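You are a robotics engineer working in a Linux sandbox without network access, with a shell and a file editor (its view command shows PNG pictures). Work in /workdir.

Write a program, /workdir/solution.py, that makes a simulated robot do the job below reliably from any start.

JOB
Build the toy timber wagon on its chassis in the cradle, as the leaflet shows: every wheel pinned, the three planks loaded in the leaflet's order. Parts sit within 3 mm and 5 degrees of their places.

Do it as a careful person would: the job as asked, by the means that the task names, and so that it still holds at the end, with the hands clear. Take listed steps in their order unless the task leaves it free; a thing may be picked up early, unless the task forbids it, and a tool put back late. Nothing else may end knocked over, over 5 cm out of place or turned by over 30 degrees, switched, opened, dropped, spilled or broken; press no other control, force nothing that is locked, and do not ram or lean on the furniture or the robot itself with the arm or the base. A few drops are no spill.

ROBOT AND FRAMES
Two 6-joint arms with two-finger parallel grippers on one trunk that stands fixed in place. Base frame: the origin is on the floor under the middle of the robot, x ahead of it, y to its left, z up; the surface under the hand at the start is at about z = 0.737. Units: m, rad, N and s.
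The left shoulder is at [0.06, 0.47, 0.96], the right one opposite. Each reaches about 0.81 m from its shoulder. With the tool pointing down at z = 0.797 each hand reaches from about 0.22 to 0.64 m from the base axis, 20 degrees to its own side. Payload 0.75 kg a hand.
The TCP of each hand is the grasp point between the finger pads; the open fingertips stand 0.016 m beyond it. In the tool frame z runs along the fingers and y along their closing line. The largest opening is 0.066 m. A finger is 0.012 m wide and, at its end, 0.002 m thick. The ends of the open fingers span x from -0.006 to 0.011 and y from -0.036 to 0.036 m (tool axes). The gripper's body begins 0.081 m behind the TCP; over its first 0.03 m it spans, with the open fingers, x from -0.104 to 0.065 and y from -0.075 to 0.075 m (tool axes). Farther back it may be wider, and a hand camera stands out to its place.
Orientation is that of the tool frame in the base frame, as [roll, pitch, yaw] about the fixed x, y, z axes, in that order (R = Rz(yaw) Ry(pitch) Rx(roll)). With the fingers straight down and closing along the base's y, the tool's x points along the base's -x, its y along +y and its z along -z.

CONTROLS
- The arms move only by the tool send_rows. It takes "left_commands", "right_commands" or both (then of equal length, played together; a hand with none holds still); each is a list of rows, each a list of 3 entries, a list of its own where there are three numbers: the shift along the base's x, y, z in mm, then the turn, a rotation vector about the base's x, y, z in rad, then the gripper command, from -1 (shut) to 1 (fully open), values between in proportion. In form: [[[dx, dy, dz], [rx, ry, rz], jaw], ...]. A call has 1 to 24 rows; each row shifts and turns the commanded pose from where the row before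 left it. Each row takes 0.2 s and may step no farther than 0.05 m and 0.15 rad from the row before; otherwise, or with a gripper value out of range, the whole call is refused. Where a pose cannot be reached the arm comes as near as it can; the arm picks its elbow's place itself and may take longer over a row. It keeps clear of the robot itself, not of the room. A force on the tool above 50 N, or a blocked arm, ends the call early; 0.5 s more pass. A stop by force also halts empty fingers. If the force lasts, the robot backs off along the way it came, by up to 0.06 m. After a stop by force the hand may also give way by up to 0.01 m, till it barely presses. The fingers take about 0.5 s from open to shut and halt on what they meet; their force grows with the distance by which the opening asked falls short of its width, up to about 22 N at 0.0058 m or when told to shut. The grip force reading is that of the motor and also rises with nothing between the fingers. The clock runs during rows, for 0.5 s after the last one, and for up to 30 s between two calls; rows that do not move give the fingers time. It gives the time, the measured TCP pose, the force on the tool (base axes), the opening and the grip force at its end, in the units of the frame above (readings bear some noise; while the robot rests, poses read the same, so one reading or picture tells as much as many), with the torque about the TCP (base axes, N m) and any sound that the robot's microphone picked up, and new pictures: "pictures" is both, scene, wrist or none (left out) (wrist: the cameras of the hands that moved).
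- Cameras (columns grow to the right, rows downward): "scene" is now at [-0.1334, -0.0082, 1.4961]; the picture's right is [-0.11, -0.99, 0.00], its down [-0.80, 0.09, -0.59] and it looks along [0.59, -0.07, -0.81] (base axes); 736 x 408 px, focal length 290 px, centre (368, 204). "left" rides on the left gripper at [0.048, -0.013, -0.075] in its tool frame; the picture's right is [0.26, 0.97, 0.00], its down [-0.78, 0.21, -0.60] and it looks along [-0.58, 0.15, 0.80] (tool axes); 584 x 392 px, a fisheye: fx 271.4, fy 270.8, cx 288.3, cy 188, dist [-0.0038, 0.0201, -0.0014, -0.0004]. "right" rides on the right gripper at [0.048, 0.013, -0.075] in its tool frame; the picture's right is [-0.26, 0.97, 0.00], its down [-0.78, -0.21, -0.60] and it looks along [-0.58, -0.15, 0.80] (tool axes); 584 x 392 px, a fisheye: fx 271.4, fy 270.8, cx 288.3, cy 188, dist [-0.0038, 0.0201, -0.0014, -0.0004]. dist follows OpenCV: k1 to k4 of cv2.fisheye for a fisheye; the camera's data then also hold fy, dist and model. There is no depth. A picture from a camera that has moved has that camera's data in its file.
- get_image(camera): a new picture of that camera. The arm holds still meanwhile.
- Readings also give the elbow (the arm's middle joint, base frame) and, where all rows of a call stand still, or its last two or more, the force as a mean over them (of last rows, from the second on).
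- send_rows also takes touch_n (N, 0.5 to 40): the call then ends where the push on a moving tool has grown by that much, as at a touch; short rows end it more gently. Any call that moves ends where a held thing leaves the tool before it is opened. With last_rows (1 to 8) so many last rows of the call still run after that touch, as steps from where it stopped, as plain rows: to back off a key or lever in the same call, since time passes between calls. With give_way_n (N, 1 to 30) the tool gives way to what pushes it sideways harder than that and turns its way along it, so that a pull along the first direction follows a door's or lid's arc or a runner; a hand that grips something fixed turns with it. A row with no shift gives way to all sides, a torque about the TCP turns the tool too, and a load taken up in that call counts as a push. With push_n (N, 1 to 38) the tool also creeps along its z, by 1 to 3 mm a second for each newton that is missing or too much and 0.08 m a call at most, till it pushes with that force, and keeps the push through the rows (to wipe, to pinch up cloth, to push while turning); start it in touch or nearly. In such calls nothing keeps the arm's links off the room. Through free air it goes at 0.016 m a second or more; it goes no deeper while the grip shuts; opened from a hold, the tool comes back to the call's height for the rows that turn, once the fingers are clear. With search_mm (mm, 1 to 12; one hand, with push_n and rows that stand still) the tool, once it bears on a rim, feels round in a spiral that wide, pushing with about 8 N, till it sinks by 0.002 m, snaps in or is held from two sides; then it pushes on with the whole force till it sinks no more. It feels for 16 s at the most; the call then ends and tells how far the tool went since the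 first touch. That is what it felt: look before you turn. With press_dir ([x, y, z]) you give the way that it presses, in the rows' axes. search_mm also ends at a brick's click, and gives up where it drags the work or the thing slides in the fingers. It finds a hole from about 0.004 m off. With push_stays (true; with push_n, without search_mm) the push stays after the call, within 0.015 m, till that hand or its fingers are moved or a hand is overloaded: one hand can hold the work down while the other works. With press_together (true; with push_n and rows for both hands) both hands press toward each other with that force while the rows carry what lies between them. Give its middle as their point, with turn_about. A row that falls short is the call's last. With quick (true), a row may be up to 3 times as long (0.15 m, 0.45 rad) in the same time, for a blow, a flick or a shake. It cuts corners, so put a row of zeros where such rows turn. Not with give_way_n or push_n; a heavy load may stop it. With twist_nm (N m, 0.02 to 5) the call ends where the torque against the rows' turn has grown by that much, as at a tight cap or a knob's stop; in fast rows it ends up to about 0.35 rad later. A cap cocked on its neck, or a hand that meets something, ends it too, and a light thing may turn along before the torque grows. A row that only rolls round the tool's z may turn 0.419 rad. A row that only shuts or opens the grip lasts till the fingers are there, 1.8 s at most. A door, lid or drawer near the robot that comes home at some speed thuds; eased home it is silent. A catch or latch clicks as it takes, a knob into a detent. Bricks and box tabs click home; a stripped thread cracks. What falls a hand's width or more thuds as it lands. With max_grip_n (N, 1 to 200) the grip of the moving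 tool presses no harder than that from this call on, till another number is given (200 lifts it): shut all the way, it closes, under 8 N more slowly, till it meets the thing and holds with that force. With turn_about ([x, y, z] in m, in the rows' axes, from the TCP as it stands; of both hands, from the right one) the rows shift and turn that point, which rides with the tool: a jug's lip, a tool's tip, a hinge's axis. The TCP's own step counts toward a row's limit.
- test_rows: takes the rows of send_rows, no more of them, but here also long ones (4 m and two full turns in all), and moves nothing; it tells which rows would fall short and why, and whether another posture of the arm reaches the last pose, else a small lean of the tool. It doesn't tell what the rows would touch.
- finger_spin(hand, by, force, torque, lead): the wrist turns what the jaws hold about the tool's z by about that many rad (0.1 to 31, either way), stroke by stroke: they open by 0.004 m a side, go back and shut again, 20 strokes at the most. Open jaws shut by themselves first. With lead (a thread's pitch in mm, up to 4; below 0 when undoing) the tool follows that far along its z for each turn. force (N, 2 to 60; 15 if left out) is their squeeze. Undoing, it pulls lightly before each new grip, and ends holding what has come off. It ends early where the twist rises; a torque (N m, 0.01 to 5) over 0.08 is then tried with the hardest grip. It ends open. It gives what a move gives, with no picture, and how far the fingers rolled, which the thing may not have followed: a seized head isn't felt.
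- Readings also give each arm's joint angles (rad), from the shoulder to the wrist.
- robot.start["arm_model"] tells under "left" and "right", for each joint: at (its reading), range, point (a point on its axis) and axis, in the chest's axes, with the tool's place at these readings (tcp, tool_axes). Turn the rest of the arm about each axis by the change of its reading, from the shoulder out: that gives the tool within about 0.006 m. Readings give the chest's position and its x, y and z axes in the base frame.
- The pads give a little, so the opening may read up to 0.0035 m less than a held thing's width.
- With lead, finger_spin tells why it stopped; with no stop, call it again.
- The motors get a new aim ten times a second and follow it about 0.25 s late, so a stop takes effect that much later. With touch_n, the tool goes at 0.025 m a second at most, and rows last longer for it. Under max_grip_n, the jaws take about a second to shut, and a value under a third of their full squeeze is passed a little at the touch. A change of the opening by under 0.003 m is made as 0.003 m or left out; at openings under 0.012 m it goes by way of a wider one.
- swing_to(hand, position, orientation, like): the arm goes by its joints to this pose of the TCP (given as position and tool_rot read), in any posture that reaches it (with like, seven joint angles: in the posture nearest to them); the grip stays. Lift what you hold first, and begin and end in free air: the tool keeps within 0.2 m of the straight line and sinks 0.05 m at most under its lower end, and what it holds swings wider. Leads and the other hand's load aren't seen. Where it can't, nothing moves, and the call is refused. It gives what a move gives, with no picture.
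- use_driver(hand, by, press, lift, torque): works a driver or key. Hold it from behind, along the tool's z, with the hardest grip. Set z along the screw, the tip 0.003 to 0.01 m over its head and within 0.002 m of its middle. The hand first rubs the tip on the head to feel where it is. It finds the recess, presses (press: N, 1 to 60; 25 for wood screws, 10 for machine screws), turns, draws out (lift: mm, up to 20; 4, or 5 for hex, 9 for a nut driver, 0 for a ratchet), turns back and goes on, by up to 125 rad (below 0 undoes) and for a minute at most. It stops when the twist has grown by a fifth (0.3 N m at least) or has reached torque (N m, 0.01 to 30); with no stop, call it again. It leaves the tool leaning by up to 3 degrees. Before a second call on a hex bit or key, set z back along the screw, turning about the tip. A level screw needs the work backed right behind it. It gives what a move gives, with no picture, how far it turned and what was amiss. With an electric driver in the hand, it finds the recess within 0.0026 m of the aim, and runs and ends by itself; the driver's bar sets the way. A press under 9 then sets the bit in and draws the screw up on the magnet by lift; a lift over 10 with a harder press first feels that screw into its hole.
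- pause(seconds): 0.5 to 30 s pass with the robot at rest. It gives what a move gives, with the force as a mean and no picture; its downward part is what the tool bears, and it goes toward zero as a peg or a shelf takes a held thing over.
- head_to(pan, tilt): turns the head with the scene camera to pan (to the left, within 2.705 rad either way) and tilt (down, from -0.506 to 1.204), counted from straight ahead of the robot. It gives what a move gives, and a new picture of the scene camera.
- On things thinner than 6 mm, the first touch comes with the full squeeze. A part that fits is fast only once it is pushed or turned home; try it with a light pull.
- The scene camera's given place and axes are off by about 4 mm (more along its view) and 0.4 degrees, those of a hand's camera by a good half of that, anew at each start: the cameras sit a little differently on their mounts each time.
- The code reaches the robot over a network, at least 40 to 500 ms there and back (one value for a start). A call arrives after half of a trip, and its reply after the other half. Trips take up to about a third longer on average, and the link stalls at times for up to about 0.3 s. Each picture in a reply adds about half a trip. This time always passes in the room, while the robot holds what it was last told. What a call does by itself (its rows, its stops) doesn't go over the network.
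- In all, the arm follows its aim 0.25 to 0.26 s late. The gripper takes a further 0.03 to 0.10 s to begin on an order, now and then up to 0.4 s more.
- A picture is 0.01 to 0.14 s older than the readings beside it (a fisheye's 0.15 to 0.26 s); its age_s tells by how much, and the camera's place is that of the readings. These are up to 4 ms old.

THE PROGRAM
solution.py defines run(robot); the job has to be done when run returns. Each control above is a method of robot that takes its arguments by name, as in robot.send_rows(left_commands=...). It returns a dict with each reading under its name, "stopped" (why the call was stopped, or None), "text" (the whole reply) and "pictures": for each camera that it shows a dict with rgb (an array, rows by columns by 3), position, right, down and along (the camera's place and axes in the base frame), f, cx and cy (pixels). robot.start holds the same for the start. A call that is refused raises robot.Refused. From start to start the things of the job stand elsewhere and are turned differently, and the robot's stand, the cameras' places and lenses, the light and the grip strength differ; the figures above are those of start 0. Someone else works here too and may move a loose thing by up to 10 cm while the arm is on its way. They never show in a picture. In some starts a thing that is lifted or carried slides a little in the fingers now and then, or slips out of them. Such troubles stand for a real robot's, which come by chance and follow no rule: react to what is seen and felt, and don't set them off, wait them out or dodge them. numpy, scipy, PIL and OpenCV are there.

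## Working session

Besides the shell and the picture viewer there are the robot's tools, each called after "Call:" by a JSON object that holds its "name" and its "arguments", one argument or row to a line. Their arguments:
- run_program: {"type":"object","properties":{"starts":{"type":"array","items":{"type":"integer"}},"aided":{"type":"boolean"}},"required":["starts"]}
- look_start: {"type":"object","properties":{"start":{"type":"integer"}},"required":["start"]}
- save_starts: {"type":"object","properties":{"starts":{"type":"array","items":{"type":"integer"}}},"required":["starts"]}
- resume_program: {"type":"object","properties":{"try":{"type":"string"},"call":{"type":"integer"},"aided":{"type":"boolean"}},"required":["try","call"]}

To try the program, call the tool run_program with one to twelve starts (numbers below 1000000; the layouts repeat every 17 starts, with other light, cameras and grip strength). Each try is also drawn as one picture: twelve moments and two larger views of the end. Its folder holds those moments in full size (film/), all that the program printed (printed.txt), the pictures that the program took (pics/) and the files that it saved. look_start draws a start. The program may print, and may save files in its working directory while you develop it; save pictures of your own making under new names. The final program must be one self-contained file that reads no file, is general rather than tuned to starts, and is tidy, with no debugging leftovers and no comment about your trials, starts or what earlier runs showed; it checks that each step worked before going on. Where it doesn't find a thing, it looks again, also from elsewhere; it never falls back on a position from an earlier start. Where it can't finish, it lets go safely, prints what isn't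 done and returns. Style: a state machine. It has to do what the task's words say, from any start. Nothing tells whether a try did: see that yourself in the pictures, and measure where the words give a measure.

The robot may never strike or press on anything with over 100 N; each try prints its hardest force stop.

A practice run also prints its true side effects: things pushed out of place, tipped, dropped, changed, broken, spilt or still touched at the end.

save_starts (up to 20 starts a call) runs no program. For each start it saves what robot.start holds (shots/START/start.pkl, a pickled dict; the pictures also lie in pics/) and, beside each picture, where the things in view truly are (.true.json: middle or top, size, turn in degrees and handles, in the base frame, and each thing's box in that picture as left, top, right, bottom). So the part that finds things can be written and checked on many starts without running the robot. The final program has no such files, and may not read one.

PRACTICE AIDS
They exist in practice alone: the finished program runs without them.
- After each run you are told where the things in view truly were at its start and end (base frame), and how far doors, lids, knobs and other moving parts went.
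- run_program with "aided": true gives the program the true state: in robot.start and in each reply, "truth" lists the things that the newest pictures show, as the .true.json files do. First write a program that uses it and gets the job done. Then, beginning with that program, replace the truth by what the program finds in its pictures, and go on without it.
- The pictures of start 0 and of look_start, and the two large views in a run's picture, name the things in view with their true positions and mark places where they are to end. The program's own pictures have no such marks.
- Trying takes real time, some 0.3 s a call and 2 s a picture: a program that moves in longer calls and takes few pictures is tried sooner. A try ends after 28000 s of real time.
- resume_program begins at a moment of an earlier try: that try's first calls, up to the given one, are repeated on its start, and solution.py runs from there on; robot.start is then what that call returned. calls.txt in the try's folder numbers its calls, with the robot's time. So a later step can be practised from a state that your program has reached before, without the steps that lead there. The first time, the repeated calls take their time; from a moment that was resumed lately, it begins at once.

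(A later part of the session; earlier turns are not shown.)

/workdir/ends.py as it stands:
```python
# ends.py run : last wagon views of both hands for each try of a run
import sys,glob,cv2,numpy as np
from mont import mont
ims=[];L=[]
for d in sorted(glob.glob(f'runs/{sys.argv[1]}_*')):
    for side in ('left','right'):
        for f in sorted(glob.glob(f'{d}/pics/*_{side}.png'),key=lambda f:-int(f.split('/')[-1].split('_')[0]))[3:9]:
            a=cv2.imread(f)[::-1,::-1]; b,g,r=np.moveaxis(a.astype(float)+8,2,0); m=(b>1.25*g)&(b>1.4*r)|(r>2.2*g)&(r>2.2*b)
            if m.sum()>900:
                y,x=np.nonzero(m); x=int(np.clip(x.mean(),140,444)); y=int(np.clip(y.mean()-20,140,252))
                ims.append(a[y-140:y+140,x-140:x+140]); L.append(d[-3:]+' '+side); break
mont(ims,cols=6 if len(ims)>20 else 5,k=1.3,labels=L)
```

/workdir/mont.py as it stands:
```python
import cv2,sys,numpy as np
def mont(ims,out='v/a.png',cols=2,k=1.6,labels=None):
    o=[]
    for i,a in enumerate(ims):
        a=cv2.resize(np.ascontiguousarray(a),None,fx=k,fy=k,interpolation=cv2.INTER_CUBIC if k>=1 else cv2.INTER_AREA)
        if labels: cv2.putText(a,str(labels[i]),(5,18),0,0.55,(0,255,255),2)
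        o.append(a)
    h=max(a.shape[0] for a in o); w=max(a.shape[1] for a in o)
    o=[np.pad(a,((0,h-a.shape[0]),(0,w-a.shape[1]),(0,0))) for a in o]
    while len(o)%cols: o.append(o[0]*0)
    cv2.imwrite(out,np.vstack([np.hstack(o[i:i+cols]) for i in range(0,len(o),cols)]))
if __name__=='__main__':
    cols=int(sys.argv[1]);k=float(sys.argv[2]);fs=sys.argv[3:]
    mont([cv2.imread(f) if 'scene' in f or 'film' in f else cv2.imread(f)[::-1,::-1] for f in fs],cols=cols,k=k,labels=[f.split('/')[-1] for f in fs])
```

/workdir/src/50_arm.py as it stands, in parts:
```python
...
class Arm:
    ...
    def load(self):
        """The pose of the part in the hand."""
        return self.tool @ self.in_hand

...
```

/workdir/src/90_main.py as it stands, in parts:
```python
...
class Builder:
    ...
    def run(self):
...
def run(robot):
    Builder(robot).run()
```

Call:
{"name": "run_program", "arguments": {
  "starts": [220,221,222,223,224,225,226,680009,680010,680013]
}}

```text
start 220: the program ran to its end; ended at 1434 s after 670 calls; force stops 0; side effects: none; picture: runs/039_start220/film.png
truly, at the start (base frame, m): small wheel middle [0.3, 0.28, 0.775], turned 14.0 degrees; linchpin middle [0.592, 0.026, 0.752], turned -115.0 degrees; small wheel middle [0.395, -0.102, 0.775], turned 14.0 degrees; linchpin middle [0.602, -0.159, 0.752], turned -123.0 degrees; large wheel middle [0.394, 0.303, 0.783], turned 14.0 degrees; linchpin middle [0.576, -0.012, 0.752], turned 169.0 degrees; large wheel middle [0.488, -0.079, 0.783], turned 14.0 degrees; linchpin middle [0.445, -0.121, 0.752], turned 85.0 degrees; wagon bolster middle [0.281, 0.198, 0.756], turned -77.0 degrees; wagon bolster middle [0.611, -0.071, 0.756], turned -113.0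 degrees; wagon stake middle [0.412, -0.232, 0.786], turned -76.0 degrees; wagon stake middle [0.454, -0.221, 0.786], turned -76.0 degrees; wagon stake middle [0.496, -0.211, 0.786], turned -76.0 degrees; wagon stake middle [0.538, -0.201, 0.786], turned -76.0 degrees; dark toy plank middle [0.327, 0.371, 0.76], turned -76.0 degrees; pale toy plank middle [0.309, 0.444, 0.76], turned -76.0 degrees
truly, at the end (base frame, m): small wheel middle [0.392, 0.156, 0.777], turned -167.0 degrees; small wheel middle [0.418, 0.049, 0.777], turned 13.0 degrees; large wheel middle [0.52, 0.185, 0.784], turned 13.0 degrees; large wheel middle [0.545, 0.08, 0.784], turned 13.0 degrees; linchpin middle [0.387, 0.176, 0.782], turned -24.0 degrees; wagon bolster middle [0.532, 0.132, 0.819], turned 102.0 degrees; wagon bolster middle [0.405, 0.102, 0.819], turned -77.0 degrees; wagon stake middle [0.411, 0.075, 0.845], turned 6.0 degrees; wagon stake middle [0.399, 0.129, 0.845], turned 47.0 degrees; wagon stake middle [0.538, 0.105, 0.845], turned 7.0 degrees; wagon stake middle [0.526, 0.159, 0.845], turned 29.0 degrees; dark toy plank middle [0.468, 0.116, 0.835], turned 103.0 degrees; pale toy plank middle [0.469, 0.117, 0.846], turned 103.0 degrees; reddish toy plank middle [0.468, 0.115, 0.858], turned -77.0 degrees; plywood panel middle [0.636, -0.746, 0.807], turned -74.0 degrees
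The wagon is built.

start 221: the program ran to its end; ended at 1582 s after 677 calls; force stops 0; side effects: none; picture: runs/039_start221/film.png
truly, at the start (base frame, m): small wheel middle [0.488, 0.114, 0.776], turned -143.0 degrees; linchpin middle [0.501, -0.325, 0.769], turned 81.0 degrees; small wheel middle [0.446, -0.269, 0.776], turned -143.0 degrees; linchpin middle [0.393, -0.13, 0.754], turned 161.0 degrees; large wheel middle [0.582, 0.103, 0.784], turned -6.0 degrees; linchpin middle [0.692, -0.244, 0.75], turned 76.0 degrees; large wheel middle [0.539, -0.279, 0.784], turned -6.0 degrees; linchpin middle [0.641, -0.293, 0.754], turned 96.0 degrees; wagon bolster middle [0.428, -0.036, 0.758], turned 102.0 degrees; wagon bolster middle [0.433, 0.056, 0.758], turned -21.0 degrees; wagon stake middle [0.417, -0.393, 0.787], turned -96.0 degrees; wagon stake middle [0.459, -0.398, 0.787], turned -96.0 degrees; wagon stake middle [0.501, -0.403, 0.787], turned -96.0 degrees; dark toy plank middle [0.544, 0.188, 0.762], turned -96.0 degrees; pale toy plank middle [0.552, 0.261, 0.762], turned -96.0 degrees; reddish toy plank middle [0.688, 0.153, 0.762], turned -6.0 degrees
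truly, at the end (base frame, m): small wheel middle [0.529, -0.028, 0.778], turned -6.0 degrees; small wheel middle [0.518, -0.133, 0.778], turned -6.0 degrees; linchpin middle [0.516, -0.154, 0.783], turned -144.0 degrees; large wheel middle [0.656, -0.041, 0.785], turned -6.0 degrees; large wheel middle [0.645, -0.146, 0.785], turned -6.0 degrees; wagon bolster middle [0.651, -0.094, 0.819], turned 83.0 degrees; wagon bolster middle [0.524, -0.08, 0.819], turned 83.0 degrees; wagon stake middle [0.52, -0.107, 0.845], turned -155.0 degrees; wagon stake middle [0.527, -0.054, 0.845], turned -131.0 degrees; wagon stake middle [0.654, -0.067, 0.845], turned 179.0 degrees; dark toy plank middle [0.585, -0.086, 0.834], turned 84.0 degrees; pale toy plank middle [0.586, -0.086, 0.846], turned 84.0 degrees; reddish toy plank middle [0.585, -0.086, 0.857], turned 84.0 degrees
The wagon is built.

start 222: the program ran to its end; ended at 1521 s after 688 calls; force stops 0; side effects: none; picture: runs/039_start222/film.png
truly, at the start (base frame, m): small wheel middle [0.485, 0.211, 0.789], turned -11.0 degrees; linchpin middle [0.445, -0.441, 0.754], turned 61.0 degrees; small wheel middle [0.41, -0.177, 0.789], turned -11.0 degrees; linchpin middle [0.465, -0.223, 0.766], turned 67.0 degrees; large wheel middle [0.58, 0.193, 0.797], turned -11.0 degrees; linchpin middle [0.405, -0.341, 0.766], turned 74.0 degrees; large wheel middle [0.505, -0.195, 0.797], turned -11.0 degrees; linchpin middle [0.351, -0.319, 0.766], turned 27.0 degrees; wagon bolster middle [0.415, 0.063, 0.77], turned -120.0 degrees; wagon bolster middle [0.593, -0.159, 0.77], turned 63.0 degrees; wagon stake middle [0.371, -0.302, 0.8], turned -101.0 degrees; wagon stake middle [0.414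, -0.31, 0.8], turned -101.0 degrees; wagon stake middle [0.456, -0.318, 0.8], turned -101.0 degrees; wagon stake middle [0.499, -0.326, 0.8], turned -101.0 degrees; dark toy plank middle [0.548, 0.282, 0.774], turned -101.0 degrees; pale toy plank middle [0.562, 0.356, 0.774], turned -101.0 degrees
truly, at the end (base frame, m): small wheel middle [0.514, 0.06, 0.791], turned -11.0 degrees; small wheel middle [0.493, -0.048, 0.791], turned -11.0 degrees; linchpin middle [0.618, -0.092, 0.804], turned -56.0 degrees; large wheel middle [0.643, 0.034, 0.798], turned -11.0 degrees; large wheel middle [0.622, -0.072, 0.798], turned -11.0 degrees; linchpin middle [0.489, -0.067, 0.796], turned 148.0 degrees; wagon bolster middle [0.632, -0.018, 0.834], turned -99.0 degrees; wagon bolster middle [0.503, 0.006, 0.834], turned 79.0 degrees; wagon stake middle [0.498, -0.021, 0.86], turned -45.0 degrees; wagon stake middle [0.628, -0.045, 0.86], turned -41.0 degrees; dark toy plank middle [0.567, -0.005, 0.849], turned 79.0 degrees; pale toy plank middle [0.567, -0.005, 0.86], turned 79.0 degrees; reddish toy plank middle [0.567, -0.005, 0.872], turned 79.0 degrees; plywood panel middle [0.359, -0.862, 0.821], turned -99.0 degrees
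Setback: stopped in row 5 (right hand): the held thing left the tool; the commanded pose is now the measured one
The wagon is built.

start 223: the program ran to its end; ended at 1425 s after 617 calls; force stops 0; side effects: none; picture: runs/039_start223/film.png
truly, at the start (base frame, m): small wheel middle [0.295, 0.328, 0.776], turned 15.0 degrees; linchpin middle [0.274, 0.128, 0.753], turned -127.0 degrees; small wheel middle [0.395, -0.05, 0.776], turned 15.0 degrees; linchpin middle [0.39, -0.198, 0.753], turned 174.0 degrees; large wheel middle [0.387, 0.353, 0.783], turned 15.0 degrees; linchpin middle [0.482, 0.059, 0.753], turned -18.0 degrees; large wheel middle [0.487, -0.025, 0.783], turned 15.0 degrees; linchpin middle [0.485, -0.209, 0.753], turned 27.0 degrees; wagon bolster middle [0.279, 0.254, 0.757], turned -149.0 degrees; wagon bolster middle [0.401, 0.283, 0.757], turned 11.0 degrees; wagon stake middle [0.414, -0.178, 0.787], turned -75.0 degrees; wagon stake middle [0.456, -0.167, 0.787], turned -75.0 degrees; wagon stake middle [0.497, -0.156, 0.787], turned -75.0 degrees; wagon stake middle [0.539, -0.145, 0.787], turned -75.0 degrees; dark toy plank middle [0.321, 0.419, 0.761], turned -75.0 degrees; pale toy plank middle [0.302, 0.491, 0.761], turned -75.0 degrees
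truly, at the end (base frame, m): small wheel middle [0.389, 0.208, 0.777], turned -166.0 degrees; small wheel middle [0.416, 0.103, 0.777], turned 14.0 degrees; linchpin middle [0.385, 0.227, 0.783], turned 24.0 degrees; large wheel middle [0.515, 0.239, 0.785], turned 14.0 degrees; large wheel middle [0.541, 0.135, 0.785], turned 14.0 degrees; wagon bolster middle [0.528, 0.187, 0.819], turned -76.0 degrees; wagon bolster middle [0.403, 0.155, 0.819], turned -74.0 degrees; wagon stake middle [0.41, 0.129, 0.845], turned -5.0 degrees; wagon stake middle [0.395, 0.181, 0.845], turned -108.0 degrees; wagon stake middle [0.535, 0.161, 0.845], turned 20.0 degrees; wagon stake middle [0.521, 0.214, 0.845], turned 32.0 degrees; dark toy plank middle [0.465, 0.17, 0.835], turned 104.0 degrees; pale toy plank middle [0.465, 0.171, 0.846], turned 104.0 degrees; reddish toy plank middle [0.465, 0.171, 0.857], turned -76.0 degrees; plywood panel middle [0.647, -0.691, 0.807], turned -73.0 degrees; wagon chassis middle [0.452, 0.168, 0.794], turned -76.0 degrees
The wagon is built.

start 224: the program ran to its end; ended at 1503 s after 618 calls; force stops 0; side effects: none; picture: runs/039_start224/film.png
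truly, at the start (base frame, m): small wheel middle [0.451, 0.187, 0.788], turned 1.0 degrees; linchpin middle [0.501, -0.177, 0.764], turned 37.0 degrees; small wheel middle [0.459, -0.221, 0.788], turned 1.0 degrees; large wheel middle [0.551, 0.189, 0.796], turned -49.0 degrees; large wheel middle [0.559, -0.22, 0.796], turned -49.0 degrees; wagon bolster middle [0.37, 0.179, 0.768], turned 93.0 degrees; wagon bolster middle [0.384, -0.253, 0.768], turned 99.0 degrees; wagon stake middle [0.447, -0.356, 0.799], turned -89.0 degrees; wagon stake middle [0.492, -0.356, 0.799], turned -89.0 degrees; wagon stake middle [0.536, -0.355, 0.799], turned -89.0 degrees; wagon stake middle [0.581, -0.354, 0.799], turned -89.0 degrees; dark toy plank middle [0.5, 0.273, 0.772], turned -89.0 degrees; pale toy plank middle [0.498, 0.351, 0.772], turned -89.0 degrees; reddish toy plank middle [0.657, 0.256, 0.772], turned 1.0 degrees; wagon chassis middle [0.57, -0.015, 0.807], turned -89.0 degrees; wagon jig board middle [0.54, -0.015, 0.783], turned -89.0 degrees
truly, at the end (base frame, m): small wheel middle [0.515, 0.041, 0.789], turned 1.0 degrees; linchpin middle [0.653, -0.091, 0.803], turned 95.0 degrees; small wheel middle [0.517, -0.073, 0.789], turned 1.0 degrees; linchpin middle [0.515, 0.062, 0.795], turned -56.0 degrees; large wheel middle [0.651, 0.042, 0.797], turned 1.0 degrees; linchpin middle [0.517, -0.093, 0.795], turned -146.0 degrees; large wheel middle [0.652, -0.07, 0.797], turned 1.0 degrees; wagon bolster middle [0.651, -0.014, 0.834], turned -89.0 degrees; wagon bolster middle [0.516, -0.016, 0.834], turned -90.0 degrees; wagon stake middle [0.516, -0.045, 0.861], turned -7.0 degrees; wagon stake middle [0.516, 0.012, 0.861], turned 32.0 degrees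; wagon stake middle [0.651, -0.042, 0.861], turned 80.0 degrees; wagon stake middle [0.65, 0.014, 0.861], turned 23.0 degrees; dark toy plank middle [0.581, -0.015, 0.85], turned 91.0 degrees; pale toy plank middle [0.582, -0.017, 0.862], turned 91.0 degrees; reddish toy plank middle [0.584, -0.015, 0.874], turned 91.0 degrees
The wagon is built.

start 225: the program ran to its end; ended at 1645 s after 733 calls; force stops 0; side effects: none; picture: runs/039_start225/film.png
truly, at the start (base frame, m): small wheel middle [0.406, 0.128, 0.773], turned -14.0 degrees; linchpin middle [0.26, -0.458, 0.749], turned -171.0 degrees; small wheel middle [0.31, -0.266, 0.773], turned -14.0 degrees; linchpin middle [0.435, -0.361, 0.749], turned 150.0 degrees; large wheel middle [0.502, 0.104, 0.781], turned -14.0 degrees; linchpin middle [0.478, -0.269, 0.749], turned -170.0 degrees; large wheel middle [0.406, -0.29, 0.781], turned -14.0 degrees; linchpin middle [0.261, -0.424, 0.749], turned -130.0 degrees; wagon bolster middle [0.334, -0.002, 0.753], turned -104.0 degrees; wagon bolster middle [0.293, -0.033, 0.753], turned 84.0 degrees; wagon stake middle [0.264, -0.392, 0.784], turned -104.0 degrees; wagon stake middle [0.307, -0.403, 0.784], turned -104.0 degrees; wagon stake middle [0.35, -0.413, 0.784], turned -104.0 degrees; wagon stake middle [0.393, -0.424, 0.784], turned -104.0 degrees; dark toy plank middle [0.474, 0.197, 0.757], turned -104.0 degrees; pale toy plank middle [0.493, 0.272, 0.757], turned -104.0 degrees
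truly, at the end (base frame, m): small wheel middle [0.43, -0.028, 0.774], turned 167.0 degrees; small wheel middle [0.405, -0.138, 0.774], turned -13.0 degrees; linchpin middle [0.4, -0.159, 0.78], turned -166.0 degrees; large wheel middle [0.561, -0.059, 0.782], turned -13.0 degrees; linchpin middle [0.531, -0.189, 0.788], turned 163.0 degrees; large wheel middle [0.536, -0.168, 0.782], turned -13.0 degrees; wagon bolster middle [0.417, -0.083, 0.818], turned -104.0 degrees; wagon bolster middle [0.548, -0.114, 0.818], turned 78.0 degrees; wagon stake middle [0.411, -0.11, 0.845], turned 174.0 degrees; wagon stake middle [0.424, -0.056, 0.845], turned -161.0 degrees; wagon stake middle [0.542, -0.141, 0.845], turned -155.0 degrees; wagon stake middle [0.554, -0.086, 0.845], turned 66.0 degrees; dark toy plank middle [0.485, -0.099, 0.834], turned 77.0 degrees; pale toy plank middle [0.484, -0.099, 0.846], turned 77.0 degrees; reddish toy plank middle [0.483, -0.098, 0.858], turned 77.0 degrees
Setback: stopped in row 6 (left hand): the held thing left the tool; the commanded pose is now the measured one
The wagon is built.

start 226: the program ran to its end; ended at 1474 s after 684 calls; force stops 0; side effects: none; picture: runs/039_start226/film.png
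truly, at the start (base frame, m): small wheel middle [0.429, 0.262, 0.786], turned 0.0 degrees; linchpin middle [0.424, -0.308, 0.763], turned -48.0 degrees; small wheel middle [0.428, -0.134, 0.786], turned 0.0 degrees; linchpin middle [0.372, -0.317, 0.763], turned 124.0 degrees; large wheel middle [0.526, 0.262, 0.794], turned 0.0 degrees; linchpin middle [0.336, 0.013, 0.764], turned -132.0 degrees; large wheel middle [0.525, -0.134, 0.794], turned 0.0 degrees; linchpin middle [0.594, -0.113, 0.763], turned -160.0 degrees; wagon bolster middle [0.5, 0.206, 0.767], turned 161.0 degrees; wagon bolster middle [0.362, -0.236, 0.767], turned 56.0 degrees; wagon stake middle [0.413, -0.264, 0.797], turned -90.0 degrees; wagon stake middle [0.457, -0.264, 0.797], turned -90.0 degrees; wagon stake middle [0.5, -0.264, 0.797], turned -90.0 degrees; wagon stake middle [0.544, -0.264, 0.797], turned -90.0 degrees; dark toy plank middle [0.478, 0.344, 0.771], turned -90.0 degrees; pale toy plank middle [0.478, 0.419, 0.771], turned -90.0 degrees
truly, at the end (base frame, m): small wheel middle [0.491, 0.01, 0.787], turned 0.0 degrees; linchpin middle [0.491, 0.139, 0.793], turned -2.0 degrees; small wheel middle [0.491, 0.119, 0.788], turned 180.0 degrees; large wheel middle [0.622, 0.118, 0.795], turned 0.0 degrees; linchpin middle [0.622, -0.011, 0.801], turned -54.0 degrees; large wheel middle [0.622, 0.01, 0.795], turned 0.0 degrees; linchpin middle [0.491, -0.011, 0.793], turned -72.0 degrees; wagon bolster middle [0.622, 0.065, 0.83], turned 91.0 degrees; wagon bolster middle [0.491, 0.065, 0.83], turned -91.0 degrees; wagon stake middle [0.49, 0.037, 0.856], turned -139.0 degrees; wagon stake middle [0.623, 0.037, 0.856], turned 61.0 degrees; dark toy plank middle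 [0.558, 0.065, 0.846], turned 90.0 degrees; pale toy plank middle [0.557, 0.064, 0.857], turned 90.0 degrees; reddish toy plank middle [0.557, 0.064, 0.869], turned 90.0 degrees; plywood panel middle [0.507, -0.816, 0.819], turned -88.0 degrees
Setback: stopped in row 6 (right hand): the held thing left the tool; the commanded pose is now the measured one
The wagon is built.

start 680009: the program ran to its end; ended at 1385 s after 651 calls; force stops 0; side effects: none; picture: runs/039_start680009/film.png
truly, at the start (base frame, m): small wheel middle [0.363, 0.237, 0.779], turned 15.0 degrees; linchpin middle [0.398, -0.029, 0.755], turned -168.0 degrees; small wheel middle [0.463, -0.146, 0.779], turned 15.0 degrees; linchpin middle [0.666, -0.139, 0.755], turned -178.0 degrees; large wheel middle [0.456, 0.262, 0.787], turned -120.0 degrees; linchpin middle [0.369, -0.106, 0.755], turned 12.0 degrees; large wheel middle [0.557, -0.121, 0.787], turned -120.0 degrees; wagon bolster middle [0.334, 0.152, 0.76], turned 134.0 degrees; wagon bolster middle [0.469, -0.078, 0.76], turned 169.0 degrees; wagon stake middle [0.483, -0.275, 0.79], turned -75.0 degrees; wagon stake middle [0.525, -0.264, 0.79], turned -75.0 degrees; wagon stake middle [0.567, -0.253, 0.79], turned -75.0 degrees; wagon stake middle [0.609, -0.242, 0.79], turned -75.0 degrees; dark toy plank middle [0.388, 0.329, 0.764], turned -75.0 degrees; pale toy plank middle [0.369, 0.401, 0.764], turned -75.0 degrees; reddish toy plank middle [0.54, 0.348, 0.764], turned 15.0 degrees
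truly, at the end (base frame, m): small wheel middle [0.458, 0.114, 0.78], turned 14.0 degrees; small wheel middle [0.485, 0.008, 0.78], turned 14.0 degrees; large wheel middle [0.586, 0.146, 0.788], turned 14.0 degrees; large wheel middle [0.612, 0.04, 0.788], turned 14.0 degrees; linchpin middle [0.453, 0.134, 0.786], turned -87.0 degrees; wagon bolster middle [0.599, 0.093, 0.823], turned -76.0 degrees; wagon bolster middle [0.472, 0.061, 0.823], turned -76.0 degrees; wagon stake middle [0.479, 0.035, 0.849], turned -4.0 degrees; wagon stake middle [0.465, 0.088, 0.849], turned 5.0 degrees; wagon stake middle [0.592, 0.12, 0.849], turned -122.0 degrees; dark toy plank middle [0.537, 0.078, 0.838], turned 104.0 degrees; pale toy plank middle [0.536, 0.078, 0.85], turned 104.0 degrees; reddish toy plank middle [0.536, 0.078, 0.861], turned -76.0 degrees
The wagon is built.

start 680010: the program ran to its end; ended at 1524 s after 660 calls; force stops 0; side effects: none; picture: runs/039_start680010/film.png
truly, at the start (base frame, m): small wheel middle [0.435, 0.127, 0.773], turned 3.0 degrees; linchpin middle [0.667, -0.195, 0.75], turned -136.0 degrees; small wheel middle [0.456, -0.269, 0.773], turned 3.0 degrees; linchpin middle [0.393, -0.363, 0.75], turned -99.0 degrees; large wheel middle [0.531, 0.132, 0.781], turned 3.0 degrees; linchpin middle [0.621, -0.268, 0.75], turned 6.0 degrees; large wheel middle [0.552, -0.264, 0.781], turned 3.0 degrees; linchpin middle [0.648, -0.455, 0.75], turned 65.0 degrees; wagon bolster middle [0.42, 0.051, 0.754], turned -7.0 degrees; wagon bolster middle [0.389, -0.227, 0.754], turned -80.0 degrees; wagon stake middle [0.448, -0.4, 0.784], turned -87.0 degrees; wagon stake middle [0.492, -0.398, 0.784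], turned -87.0 degrees; wagon stake middle [0.535, -0.396, 0.784], turned -87.0 degrees; wagon stake middle [0.579, -0.393, 0.784], turned -87.0 degrees; dark toy plank middle [0.478, 0.212, 0.758], turned -87.0 degrees; pale toy plank middle [0.474, 0.287, 0.758], turned -87.0 degrees
truly, at the end (base frame, m): small wheel middle [0.502, -0.013, 0.774], turned 3.0 degrees; small wheel middle [0.507, -0.123, 0.774], turned 3.0 degrees; linchpin middle [0.508, -0.143, 0.78], turned 118.0 degrees; large wheel middle [0.634, -0.008, 0.782], turned 3.0 degrees; large wheel middle [0.639, -0.116, 0.782], turned 3.0 degrees; linchpin middle [0.502, 0.007, 0.78], turned -74.0 degrees; wagon bolster middle [0.636, -0.062, 0.817], turned -87.0 degrees; wagon bolster middle [0.504, -0.068, 0.817], turned 91.0 degrees; wagon stake middle [0.505, -0.095, 0.843], turned -136.0 degrees; wagon stake middle [0.504, -0.041, 0.843], turned -111.0 degrees; wagon stake middle [0.634, -0.035, 0.843], turned -161.0 degrees; dark toy plank middle [0.569, -0.064, 0.833], turned 93.0 degrees; pale toy plank middle [0.57, -0.065, 0.844], turned 92.0 degrees; reddish toy plank middle [0.571, -0.066, 0.856], turned 93.0 degrees; ash egg cup middle [0.428, 0.779, 0.753], turned -87.0 degrees
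The wagon is built.

start 680013: the program ran to its end; ended at 1865 s after 765 calls; force stops 0; side effects: none; picture: runs/039_start680013/film.png
truly, at the start (base frame, m): small wheel middle [0.399, 0.289, 0.787], turned -44.0 degrees; linchpin middle [0.553, -0.199, 0.763], turned -78.0 degrees; small wheel middle [0.436, -0.116, 0.787], turned -44.0 degrees; linchpin middle [0.346, 0.084, 0.763], turned 116.0 degrees; large wheel middle [0.498, 0.298, 0.795], turned -119.0 degrees; linchpin middle [0.411, -0.294, 0.763], turned -119.0 degrees; large wheel middle [0.535, -0.107, 0.795], turned -119.0 degrees; linchpin middle [0.565, -0.013, 0.763], turned 81.0 degrees; wagon bolster middle [0.333, 0.165, 0.768], turned 111.0 degrees; wagon bolster middle [0.369, -0.016, 0.768], turned 158.0 degrees; wagon stake middle [0.433, -0.251, 0.798], turned -85.0 degrees; wagon stake middle [0.478, -0.247, 0.798], turned -85.0 degrees; wagon stake middle [0.522, -0.242, 0.798], turned -85.0 degrees; wagon stake middle [0.567, -0.238, 0.798], turned -85.0 degrees; dark toy plank middle [0.441, 0.378, 0.772], turned -85.0 degrees; pale toy plank middle [0.434, 0.455, 0.772], turned -85.0 degrees
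truly, at the end (base frame, m): small wheel middle [0.469, 0.142, 0.788], turned -175.0 degrees; linchpin middle [0.468, 0.163, 0.794], turned 84.0 degrees; small wheel middle [0.479, 0.029, 0.788], turned 5.0 degrees; large wheel middle [0.604, 0.154, 0.796], turned 5.0 degrees; large wheel middle [0.614, 0.043, 0.796], turned 5.0 degrees; linchpin middle [0.616, 0.021, 0.802], turned 75.0 degrees; wagon bolster middle [0.609, 0.099, 0.833], turned -83.0 degrees; wagon bolster middle [0.474, 0.086, 0.833], turned 96.0 degrees; wagon stake middle [0.477, 0.058, 0.859], turned -4.0 degrees; wagon stake middle [0.471, 0.115, 0.859], turned 37.0 degrees; wagon stake middle [0.612, 0.071, 0.859], turned 14.0 degrees; wagon stake middle [0.605, 0.128, 0.859], turned 20.0 degrees; dark toy plank middle [0.542, 0.093, 0.848], turned 96.0 degrees; pale toy plank middle [0.542, 0.093, 0.86], turned 96.0 degrees; reddish toy plank middle [0.542, 0.093, 0.872], turned 96.0 degrees; plywood panel middle [0.58, -0.782, 0.818], turned -83.0 degrees
Setback: the fingers are held up over the linchpin
Setback: the fingers are held up over the linchpin
Setback: the fingers are held up over the linchpin
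Setback: the fingers did not close on the linchpin
Setback: the fingers are held up over the linchpin
Setback: the fingers are held up over the linchpin
Setback: the fingers are held up over the linchpin
The wagon is built.
```

```bash
cd /workdir; mkdir -p old/src038; cp src/*.py old/src038/; for d in runs/038_* runs/039_*; do mkdir -p data/logs/$(basename $d); cp -rn $d/* data/logs/$(basename $d)/; done; python ends.py 039; cat src/70_plan.py
```

```text
# ---------------------------------------------------------------- choosing how to hold a part

class Hold:
    """An arm's grip on a part at some place, with the opening that the fingers have room for there.

    Under the wagon, the hand comes in from one side and drags the part out to one side.
    """

    def __init__(self, cost=np.inf, arm=None, grip=None, place=None, opening=None):
        self.cost, self.arm, self.grip, self.place, self.opening = cost, arm, grip, place, opening
        self.way_in = self.way_out = ORIGIN


def cheapest(holds):
    return min(holds, key=lambda hold: hold.cost, default=Hold())


def crowding(relief, arm, tools, opening):
    """The cost of how near the open hand comes to other things. The fingertips may touch the ground."""
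    points = hand_skin(arm.sign, round(opening))
    behind = FINGERTIP[2] - points[:, 2]
    room = relief.clearance(apply(tools, points) + np.outer(np.maximum(3.5 - behind / 8, 0), Z))
    return 3 * ramp((room / (1.5 + 0.045 * behind)).min(1), 2.2, 0.3)


def blindness(arm, tools, gap, marks):
    """The cost of how little the hand's camera sees of some marks, past the fingers."""
    eye, points = arm.mount[:3, 3], (marks - tools[:, None, :3, 3]) @ tools[:, :3, :3]
    rays = unit(points - eye)
    hidden = cast(eye, rays.reshape(-1, 3), [Body("hand", finger_solids(gap) + palm_solids(gap), pose())])[3] >= 0
    shown = (abs(rays @ arm.mount[:3, :3] - Z) < (0.8, 0.6, 0.45)).all(-1) & ~hidden.reshape(rays.shape[:2])
    return 2.5 * np.exp(-12 * (shown * 120 / np.maximum(norm(points - eye), 80)).mean(1))


def best_hold(arm, kind, grip, place, relief, demands):
    """The best of the part's turns for holding it at a place. The demands give further costs of the tool's poses."""
    places, best = place @ kind.turns, Hold()
    places = places[(places @ grip.pose)[:, 2, 2] < -0.2]
    tools = places @ grip.pose
    cost = arm.strain(tools) + 4 * tools[:, 2, 1] ** 2 + 0.6 * tools[:, 2, 0] ** 2 + grip.risk
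    places, cost = places[cost < np.inf], cost[cost < np.inf]
    if not len(cost):
        return best
    cost += demands(places @ grip.pose)
    for play, extra in ((13, 0), (9, 0.3), (5, 0.9)):
        total = cost + extra + crowding(relief, arm, places @ grip.pose, grip.width + play)
        best = cheapest([best, Hold(total.min(), arm, grip, places[total.argmin()], grip.width + play)])
        if best.cost < cost.min() + extra + 0.3:
            break
    return best


def lanes(site):
    """The room that the wheels which are still to be fitted need on their way onto the axles."""
    return [Body(seat.name, box("room", (-r - 4, r + 4), (-r, r), (-14, seat.depth + 27)), site.home(seat))
            for seat in site.empty() if "wheel" in seat.name for r in seat.kind.half[:1]]


def free_spots(site, part):
    """The roomiest points on the board, one in each of some regions that both arms can reach."""
    relief = Relief(site.scene(part) + lanes(site), 4, (0,))
    room = cv2.distanceTransform(np.uint8(abs(relief.layers[..., 0]) < 1), cv2.DIST_L2, 5) * relief.cell
    spots = []
    for (x0, x1), (y0, y1) in itertools.product(((-150, -60), (-60, 90)), ((-170, -30), (-30, 170))):
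        grid = np.mgrid[x0:x1:4, y0:y1:4, 0:1].reshape(3, -1).T
        free = room[tuple(relief.cells(grid).T)]
        spots.append((free.max(), grid[free.argmax()]))
    return [(free, spot) for free, spot in sorted(spots, key=first, reverse=True)[:3] if free > 18]


class Cave:
    """The room around a part that lies under the wagon, and the ways in which it can be drawn out into the open."""

    def __init__(self, site, part, top):
        self.top, self.floor = top, Relief(site.scene(part, *site.wagon()))
        self.roof = Relief([body.moved(np.diag([1, 1, -1, 1]) @ body.pose) for body in site.wagon()])
        core, self.exits = apply(part.pose, part.kind.hull * (1 - 1.5 / part.kind.half)), []
        for heading in all_round(20):
            way = np.outer(np.arange(6, 120, 6), heading[:3, 0])
            out = top.above(core + way[:, None])[..., 5].min(1) > 0
            if out.any() and self.clearance(core + way[:out.argmax() + 1, None]).min() > 1:
                self.exits.append(way[out.argmax()])

    def clearance(self, points):
        below = np.minimum(self.floor.clearance(points), self.roof.clearance(points * (1, 1, -1)))
        return np.maximum(self.top.clearance(points), below)

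    def passage(self, arm, tool, way, opening):
        """The cost of moving the hand along a way that ends in the open."""
        tools = np.array([pose(way * share) @ tool for share in np.linspace(1, 0, int(norm(way) / 10) + 2)[:-1]])
        cost = crowding(self.top, arm, tools[:1], opening)[0] + ramp(arm.joints_for(tools[0])[1], 10, 2)
        return cost if cost == np.inf else max(cost, crowding(self, arm, tools, opening).max()) + norm(way) / 40

    def add_ways(self, hold):
        """The open hand goes in along its fingers, and the closed one drags the part out over the ground."""
        arm, tool = hold.arm, hold.place @ hold.grip.pose
        ins = [(self.passage(arm, tool, way, hold.opening), way) for way in np.outer((-30, -45, -65), tool[:3, 2])]
        outs = [(self.passage(arm, tool, way, hold.grip.closed.width), way) for way in self.exits]
        (cost_in, hold.way_in), (cost_out, hold.way_out) = (min(ways, key=first, default=(np.inf, ORIGIN))
                                                            for ways in (ins, outs))
        hold.cost += cost_in + cost_out


class Planner:
    """Weighs the ways of getting one part to a seat, straight or by way of the board."""

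    def __init__(self, site, arms, part, seats):
        self.site, self.arms, self.part, self.kind = site, arms, part, part.kind
        self.relief = Relief(site.scene(part))
        self.cave = site.under_wagon(part) and Cave(site, part, self.relief)
        self.marks = np.vstack([apply(body.pose, points) for body in site.wagon() for solid in body.solids
                                if solid.paint != "hole" for points, _ in solid.outline(1e3 * Z, 25)])[::3]
        self.fitting = {(arm, grip): grip.cost + cheapest(self.at_seat(arm, grip, seat) for seat in seats).cost
                        for arm in arms for grip in self.kind.grips if grip.cost < np.inf}

    def hold(self, arm, grip, place, demands=lambda tools: 0):
        if self.cave and place is self.part.pose:
            closed = functools.partial(crowding, self.cave, arm, opening=grip.closed.width)
            hold = best_hold(arm, self.kind, grip, place, self.cave, closed)
            if hold.cost < np.inf:
                self.cave.add_ways(hold)
        else:
            hold = best_hold(arm, self.kind, grip, place, self.relief, demands)
        hold.cost += 0.7 * self.part.tried_grips.count((arm, grip))
        return hold

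    def at_seat(self, arm, grip, seat):
        """The hand has to see the wagon, and to reach the start of the way into the seat."""
        def demands(tools):
            starts = pose(seat.place[:3, 2] * (seat.depth + 6)) @ tools
            return blindness(arm, tools, grip.width, self.marks) + ramp(arm.joints_for(starts)[1], 10, 2)

        return self.hold(arm, grip, self.site.home(seat), demands)

    def to_fit(self, place):
        """The best hold on the part at a place from which it can go straight into its seat."""
        holds = [self.hold(arm, grip, place) for (arm, grip), cost in self.fitting.items() if cost < np.inf]
        for hold in holds:
            hold.cost += self.fitting.get((hold.arm, hold.grip), 0)
        return cheapest(holds)

    def stages(self):
        """Places at which the part may be put down, each with the cost of going on from there."""
        kind, others, stages = self.kind, self.site.known(self.part), []
        berths = [(0, berth) for berth in kind.berths
                  if kind.name != "stake" and all(norm((other.pose - berth)[:3, 3]) > 35 for other in others)]
        for places in [berths] + [self.on_board(rest, 3 * number) for number, rest in enumerate(kind.stands)]:
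            weighed = [(cost + min(self.to_fit(place).cost, 12), place) for cost, place in places]
            stages += sorted(weighed, key=first)[:12]
        return sorted(stages, key=first)

    def on_board(self, rest, cost):
        """Places for the part on the free spots of the board, with the cost of how tight they are."""
        for free, spot in free_spots(self.site, self.part):
            for yaw in range(0, 45 if self.kind.round and abs(rest[2, 2]) > 0.9 else 360, 45):
                place = pose(spot) @ turn(Z, yaw) @ rest
                hull = apply(place, self.kind.hull)
                if self.relief.above(hull)[:, -3].min() > -1:
                    yield cost + 2 * ramp(free - norm(hull[:, :2] - spot[:2]).max(), 20, -12), place

    def to_put_down(self, arm, grip):
        best = Hold()
        for onward, place in self.stages:
            if onward < best.cost:
                hold = self.hold(arm, grip, place)
                hold.cost += onward
                best = cheapest([best, hold])
        return best

    def to_shift(self):
        """The best hold on the part for putting it down at a better place."""
        grips, best = self.kind.grips, Hold()
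        for _ in range(10):
            holds = [self.hold(arm, grip, self.part.pose) for arm in self.arms for grip in grips]
            for hold in sorted(holds, key=lambda hold: hold.cost):
                if self.stages and hold.cost + self.stages[0][0] < best.cost:
                    hold.cost += self.to_put_down(hold.arm, hold.grip.closed).cost
                    best = cheapest([best, hold])
            if best.cost < np.inf:
                break
            grips = [grip.varied() for grip in self.kind.grips]
        return best
```

View /workdir/v/a.png

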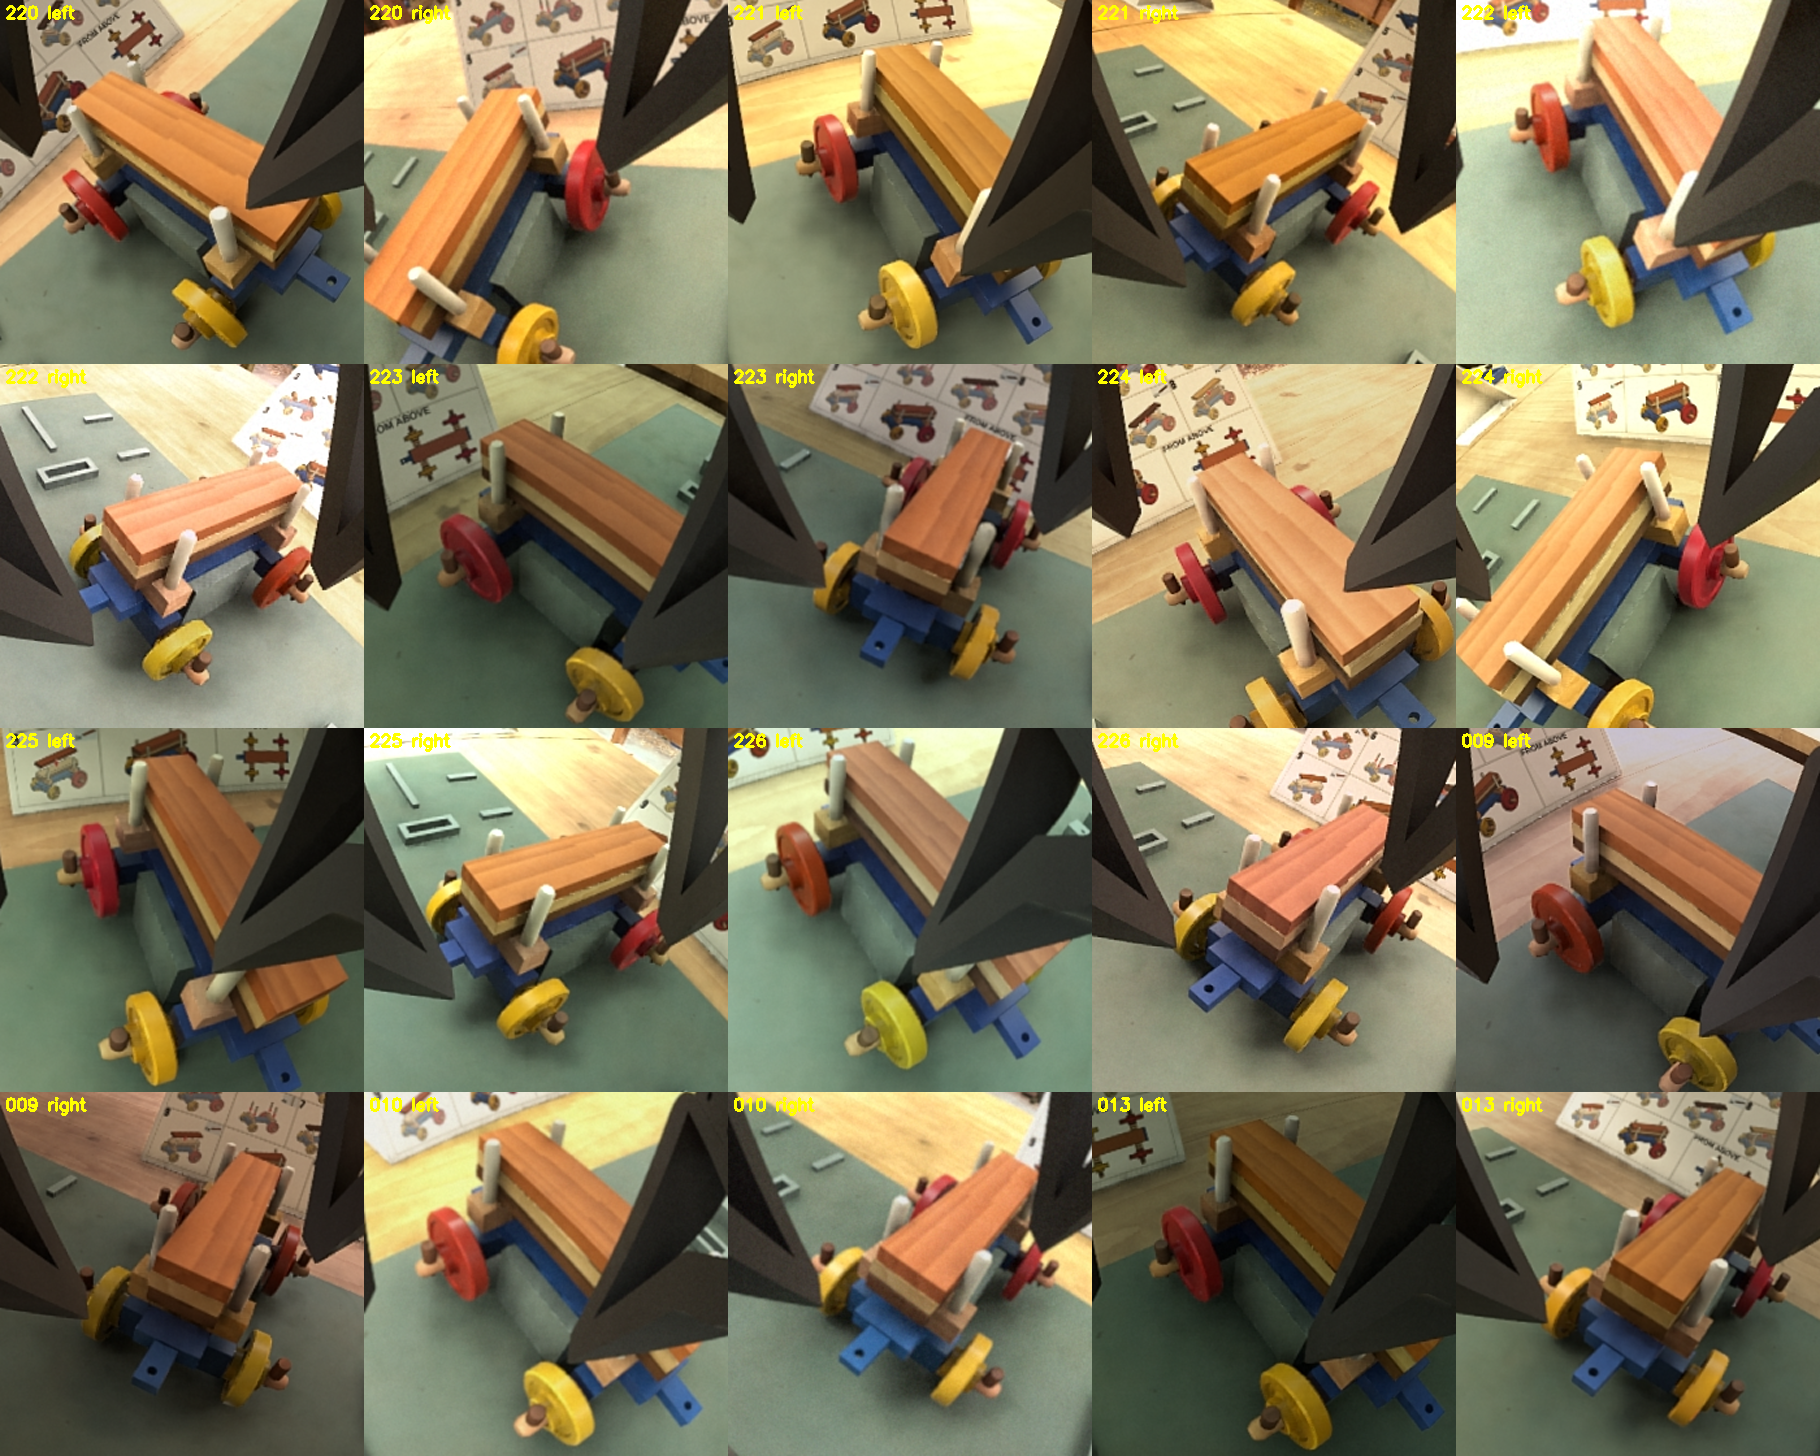

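```bash
cd /workdir && python - <<'EOF'
import json,glob,numpy as np,subprocess
F=[]
for f in sorted(glob.glob('runs/039_start680013/pics/*_right.json')):
    p=json.load(open(f)); P=np.array(p['position'])*1000
    if P[2]<905 and P[1]<-190 and 430<P[0]<560 and 300<int(f.split('/')[-1][:3])<600: F.append(f[:-4]+'png'); print(f.split('/')[-1][:3],P.round(1),p['along'])
subprocess.run(['python','mont.py','4','0.8']+F[:16])
EOF
grep -n "def finger_solids" -A22 src/20_model.py; grep -n "FINGERTIP\|RACK" src/20_model.py
```

```text
344 [ 489.5 -238.   890.6] [-0.1287, -0.2908, -0.9481]
355 [ 477.7 -334.9  849. ] [0.0598, 0.8948, -0.4425]
389 [ 470.7 -326.5  855.9] [0.0861, 0.8538, -0.5134]
401 [ 490.6 -194.   876.3] [0.053, -0.611, -0.7899]
404 [ 489.  -194.9  855.6] [0.055, -0.6154, -0.7864]
437 [ 486.3 -241.5  889.3] [-0.1218, -0.2472, -0.9613]
448 [ 485.6 -241.9  889.7] [-0.1574, -0.2366, -0.9588]
491 [ 480.3 -222.9  887. ] [-0.0989, -0.4173, -0.9033]
500 [ 481.5 -230.1  888.6] [-0.1331, -0.3671, -0.9206]
503 [ 478.4 -229.7  872.1] [-0.1035, -0.3693, -0.9236]
507 [ 479.6 -227.9  884.9] [-0.1117, -0.3735, -0.9209]
71:def finger_solids(gap, paint="robot", grow=0.0):
72-    sections = ((-45, (-22.4, 21.2), (5.7, 27.4)), (FINGERTIP[2] + grow, (-1.2, 8.8), (0, 1.5)))
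73-    return [Block(paint, [(xs[i] + grow * (2 * i - 1), side * (gap / 2 + ys[j] + grow * (2 * j - 1)), z)
74-                          for i in (0, 1) for j in (0, 1) for z, xs, ys in sections]) for side in (1, -1)]
75-
76-
77-def palm_solids(gap):
78-    """The roots of the fingers and the rail that they run on."""
79-    solids = box("robot", (-27, 27), (-75, 75), (-103, -78))
80-    for side in (1, -1):
81-        solids += box("robot", (-25, 29), (side * (gap / 2 + 4.5), side * (gap / 2 + 30)), (-78, -44))
82-    return solids
83-
84-
85-def housing_solids(side):
86-    """The two cameras on a hand, and its motors up to the wrist."""
87-    return (box("robot", (42, 65), (side * 3, side * 27), (-95, -69))
88-            + box("robot", (27, 50), (side * 3, side * 18), (-103, -85))
89-            + box("robot", (-104, -55), (-22, 22), (-133, -95)) + box("robot", (-55, -20), (-15, 15), (-125, -100))
90-            + box("robot", (-25, 32), (-20, 20), (-215, -103)))
24:RACK_X, PIN_RACK, STAKE_RACK, RACK_TOP = (-115, -70, -25, 20), -275, -340, 24
27:FINGERTIP = np.array([3.8, 0, 16])
52:    for y in (PIN_RACK, STAKE_RACK):
53:        solids += box("fixture", (-133, 38), (y - 13, y + 13), (0, RACK_TOP), s)
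54:    for x in RACK_X:
55:        solids += hole((x, PIN_RACK, RACK_TOP), Z, 2.7, s) + hole((x, STAKE_RACK, RACK_TOP), Z, 5.3, s)
72:    sections = ((-45, (-22.4, 21.2), (5.7, 27.4)), (FINGERTIP[2] + grow, (-1.2, 8.8), (0, 1.5)))
```

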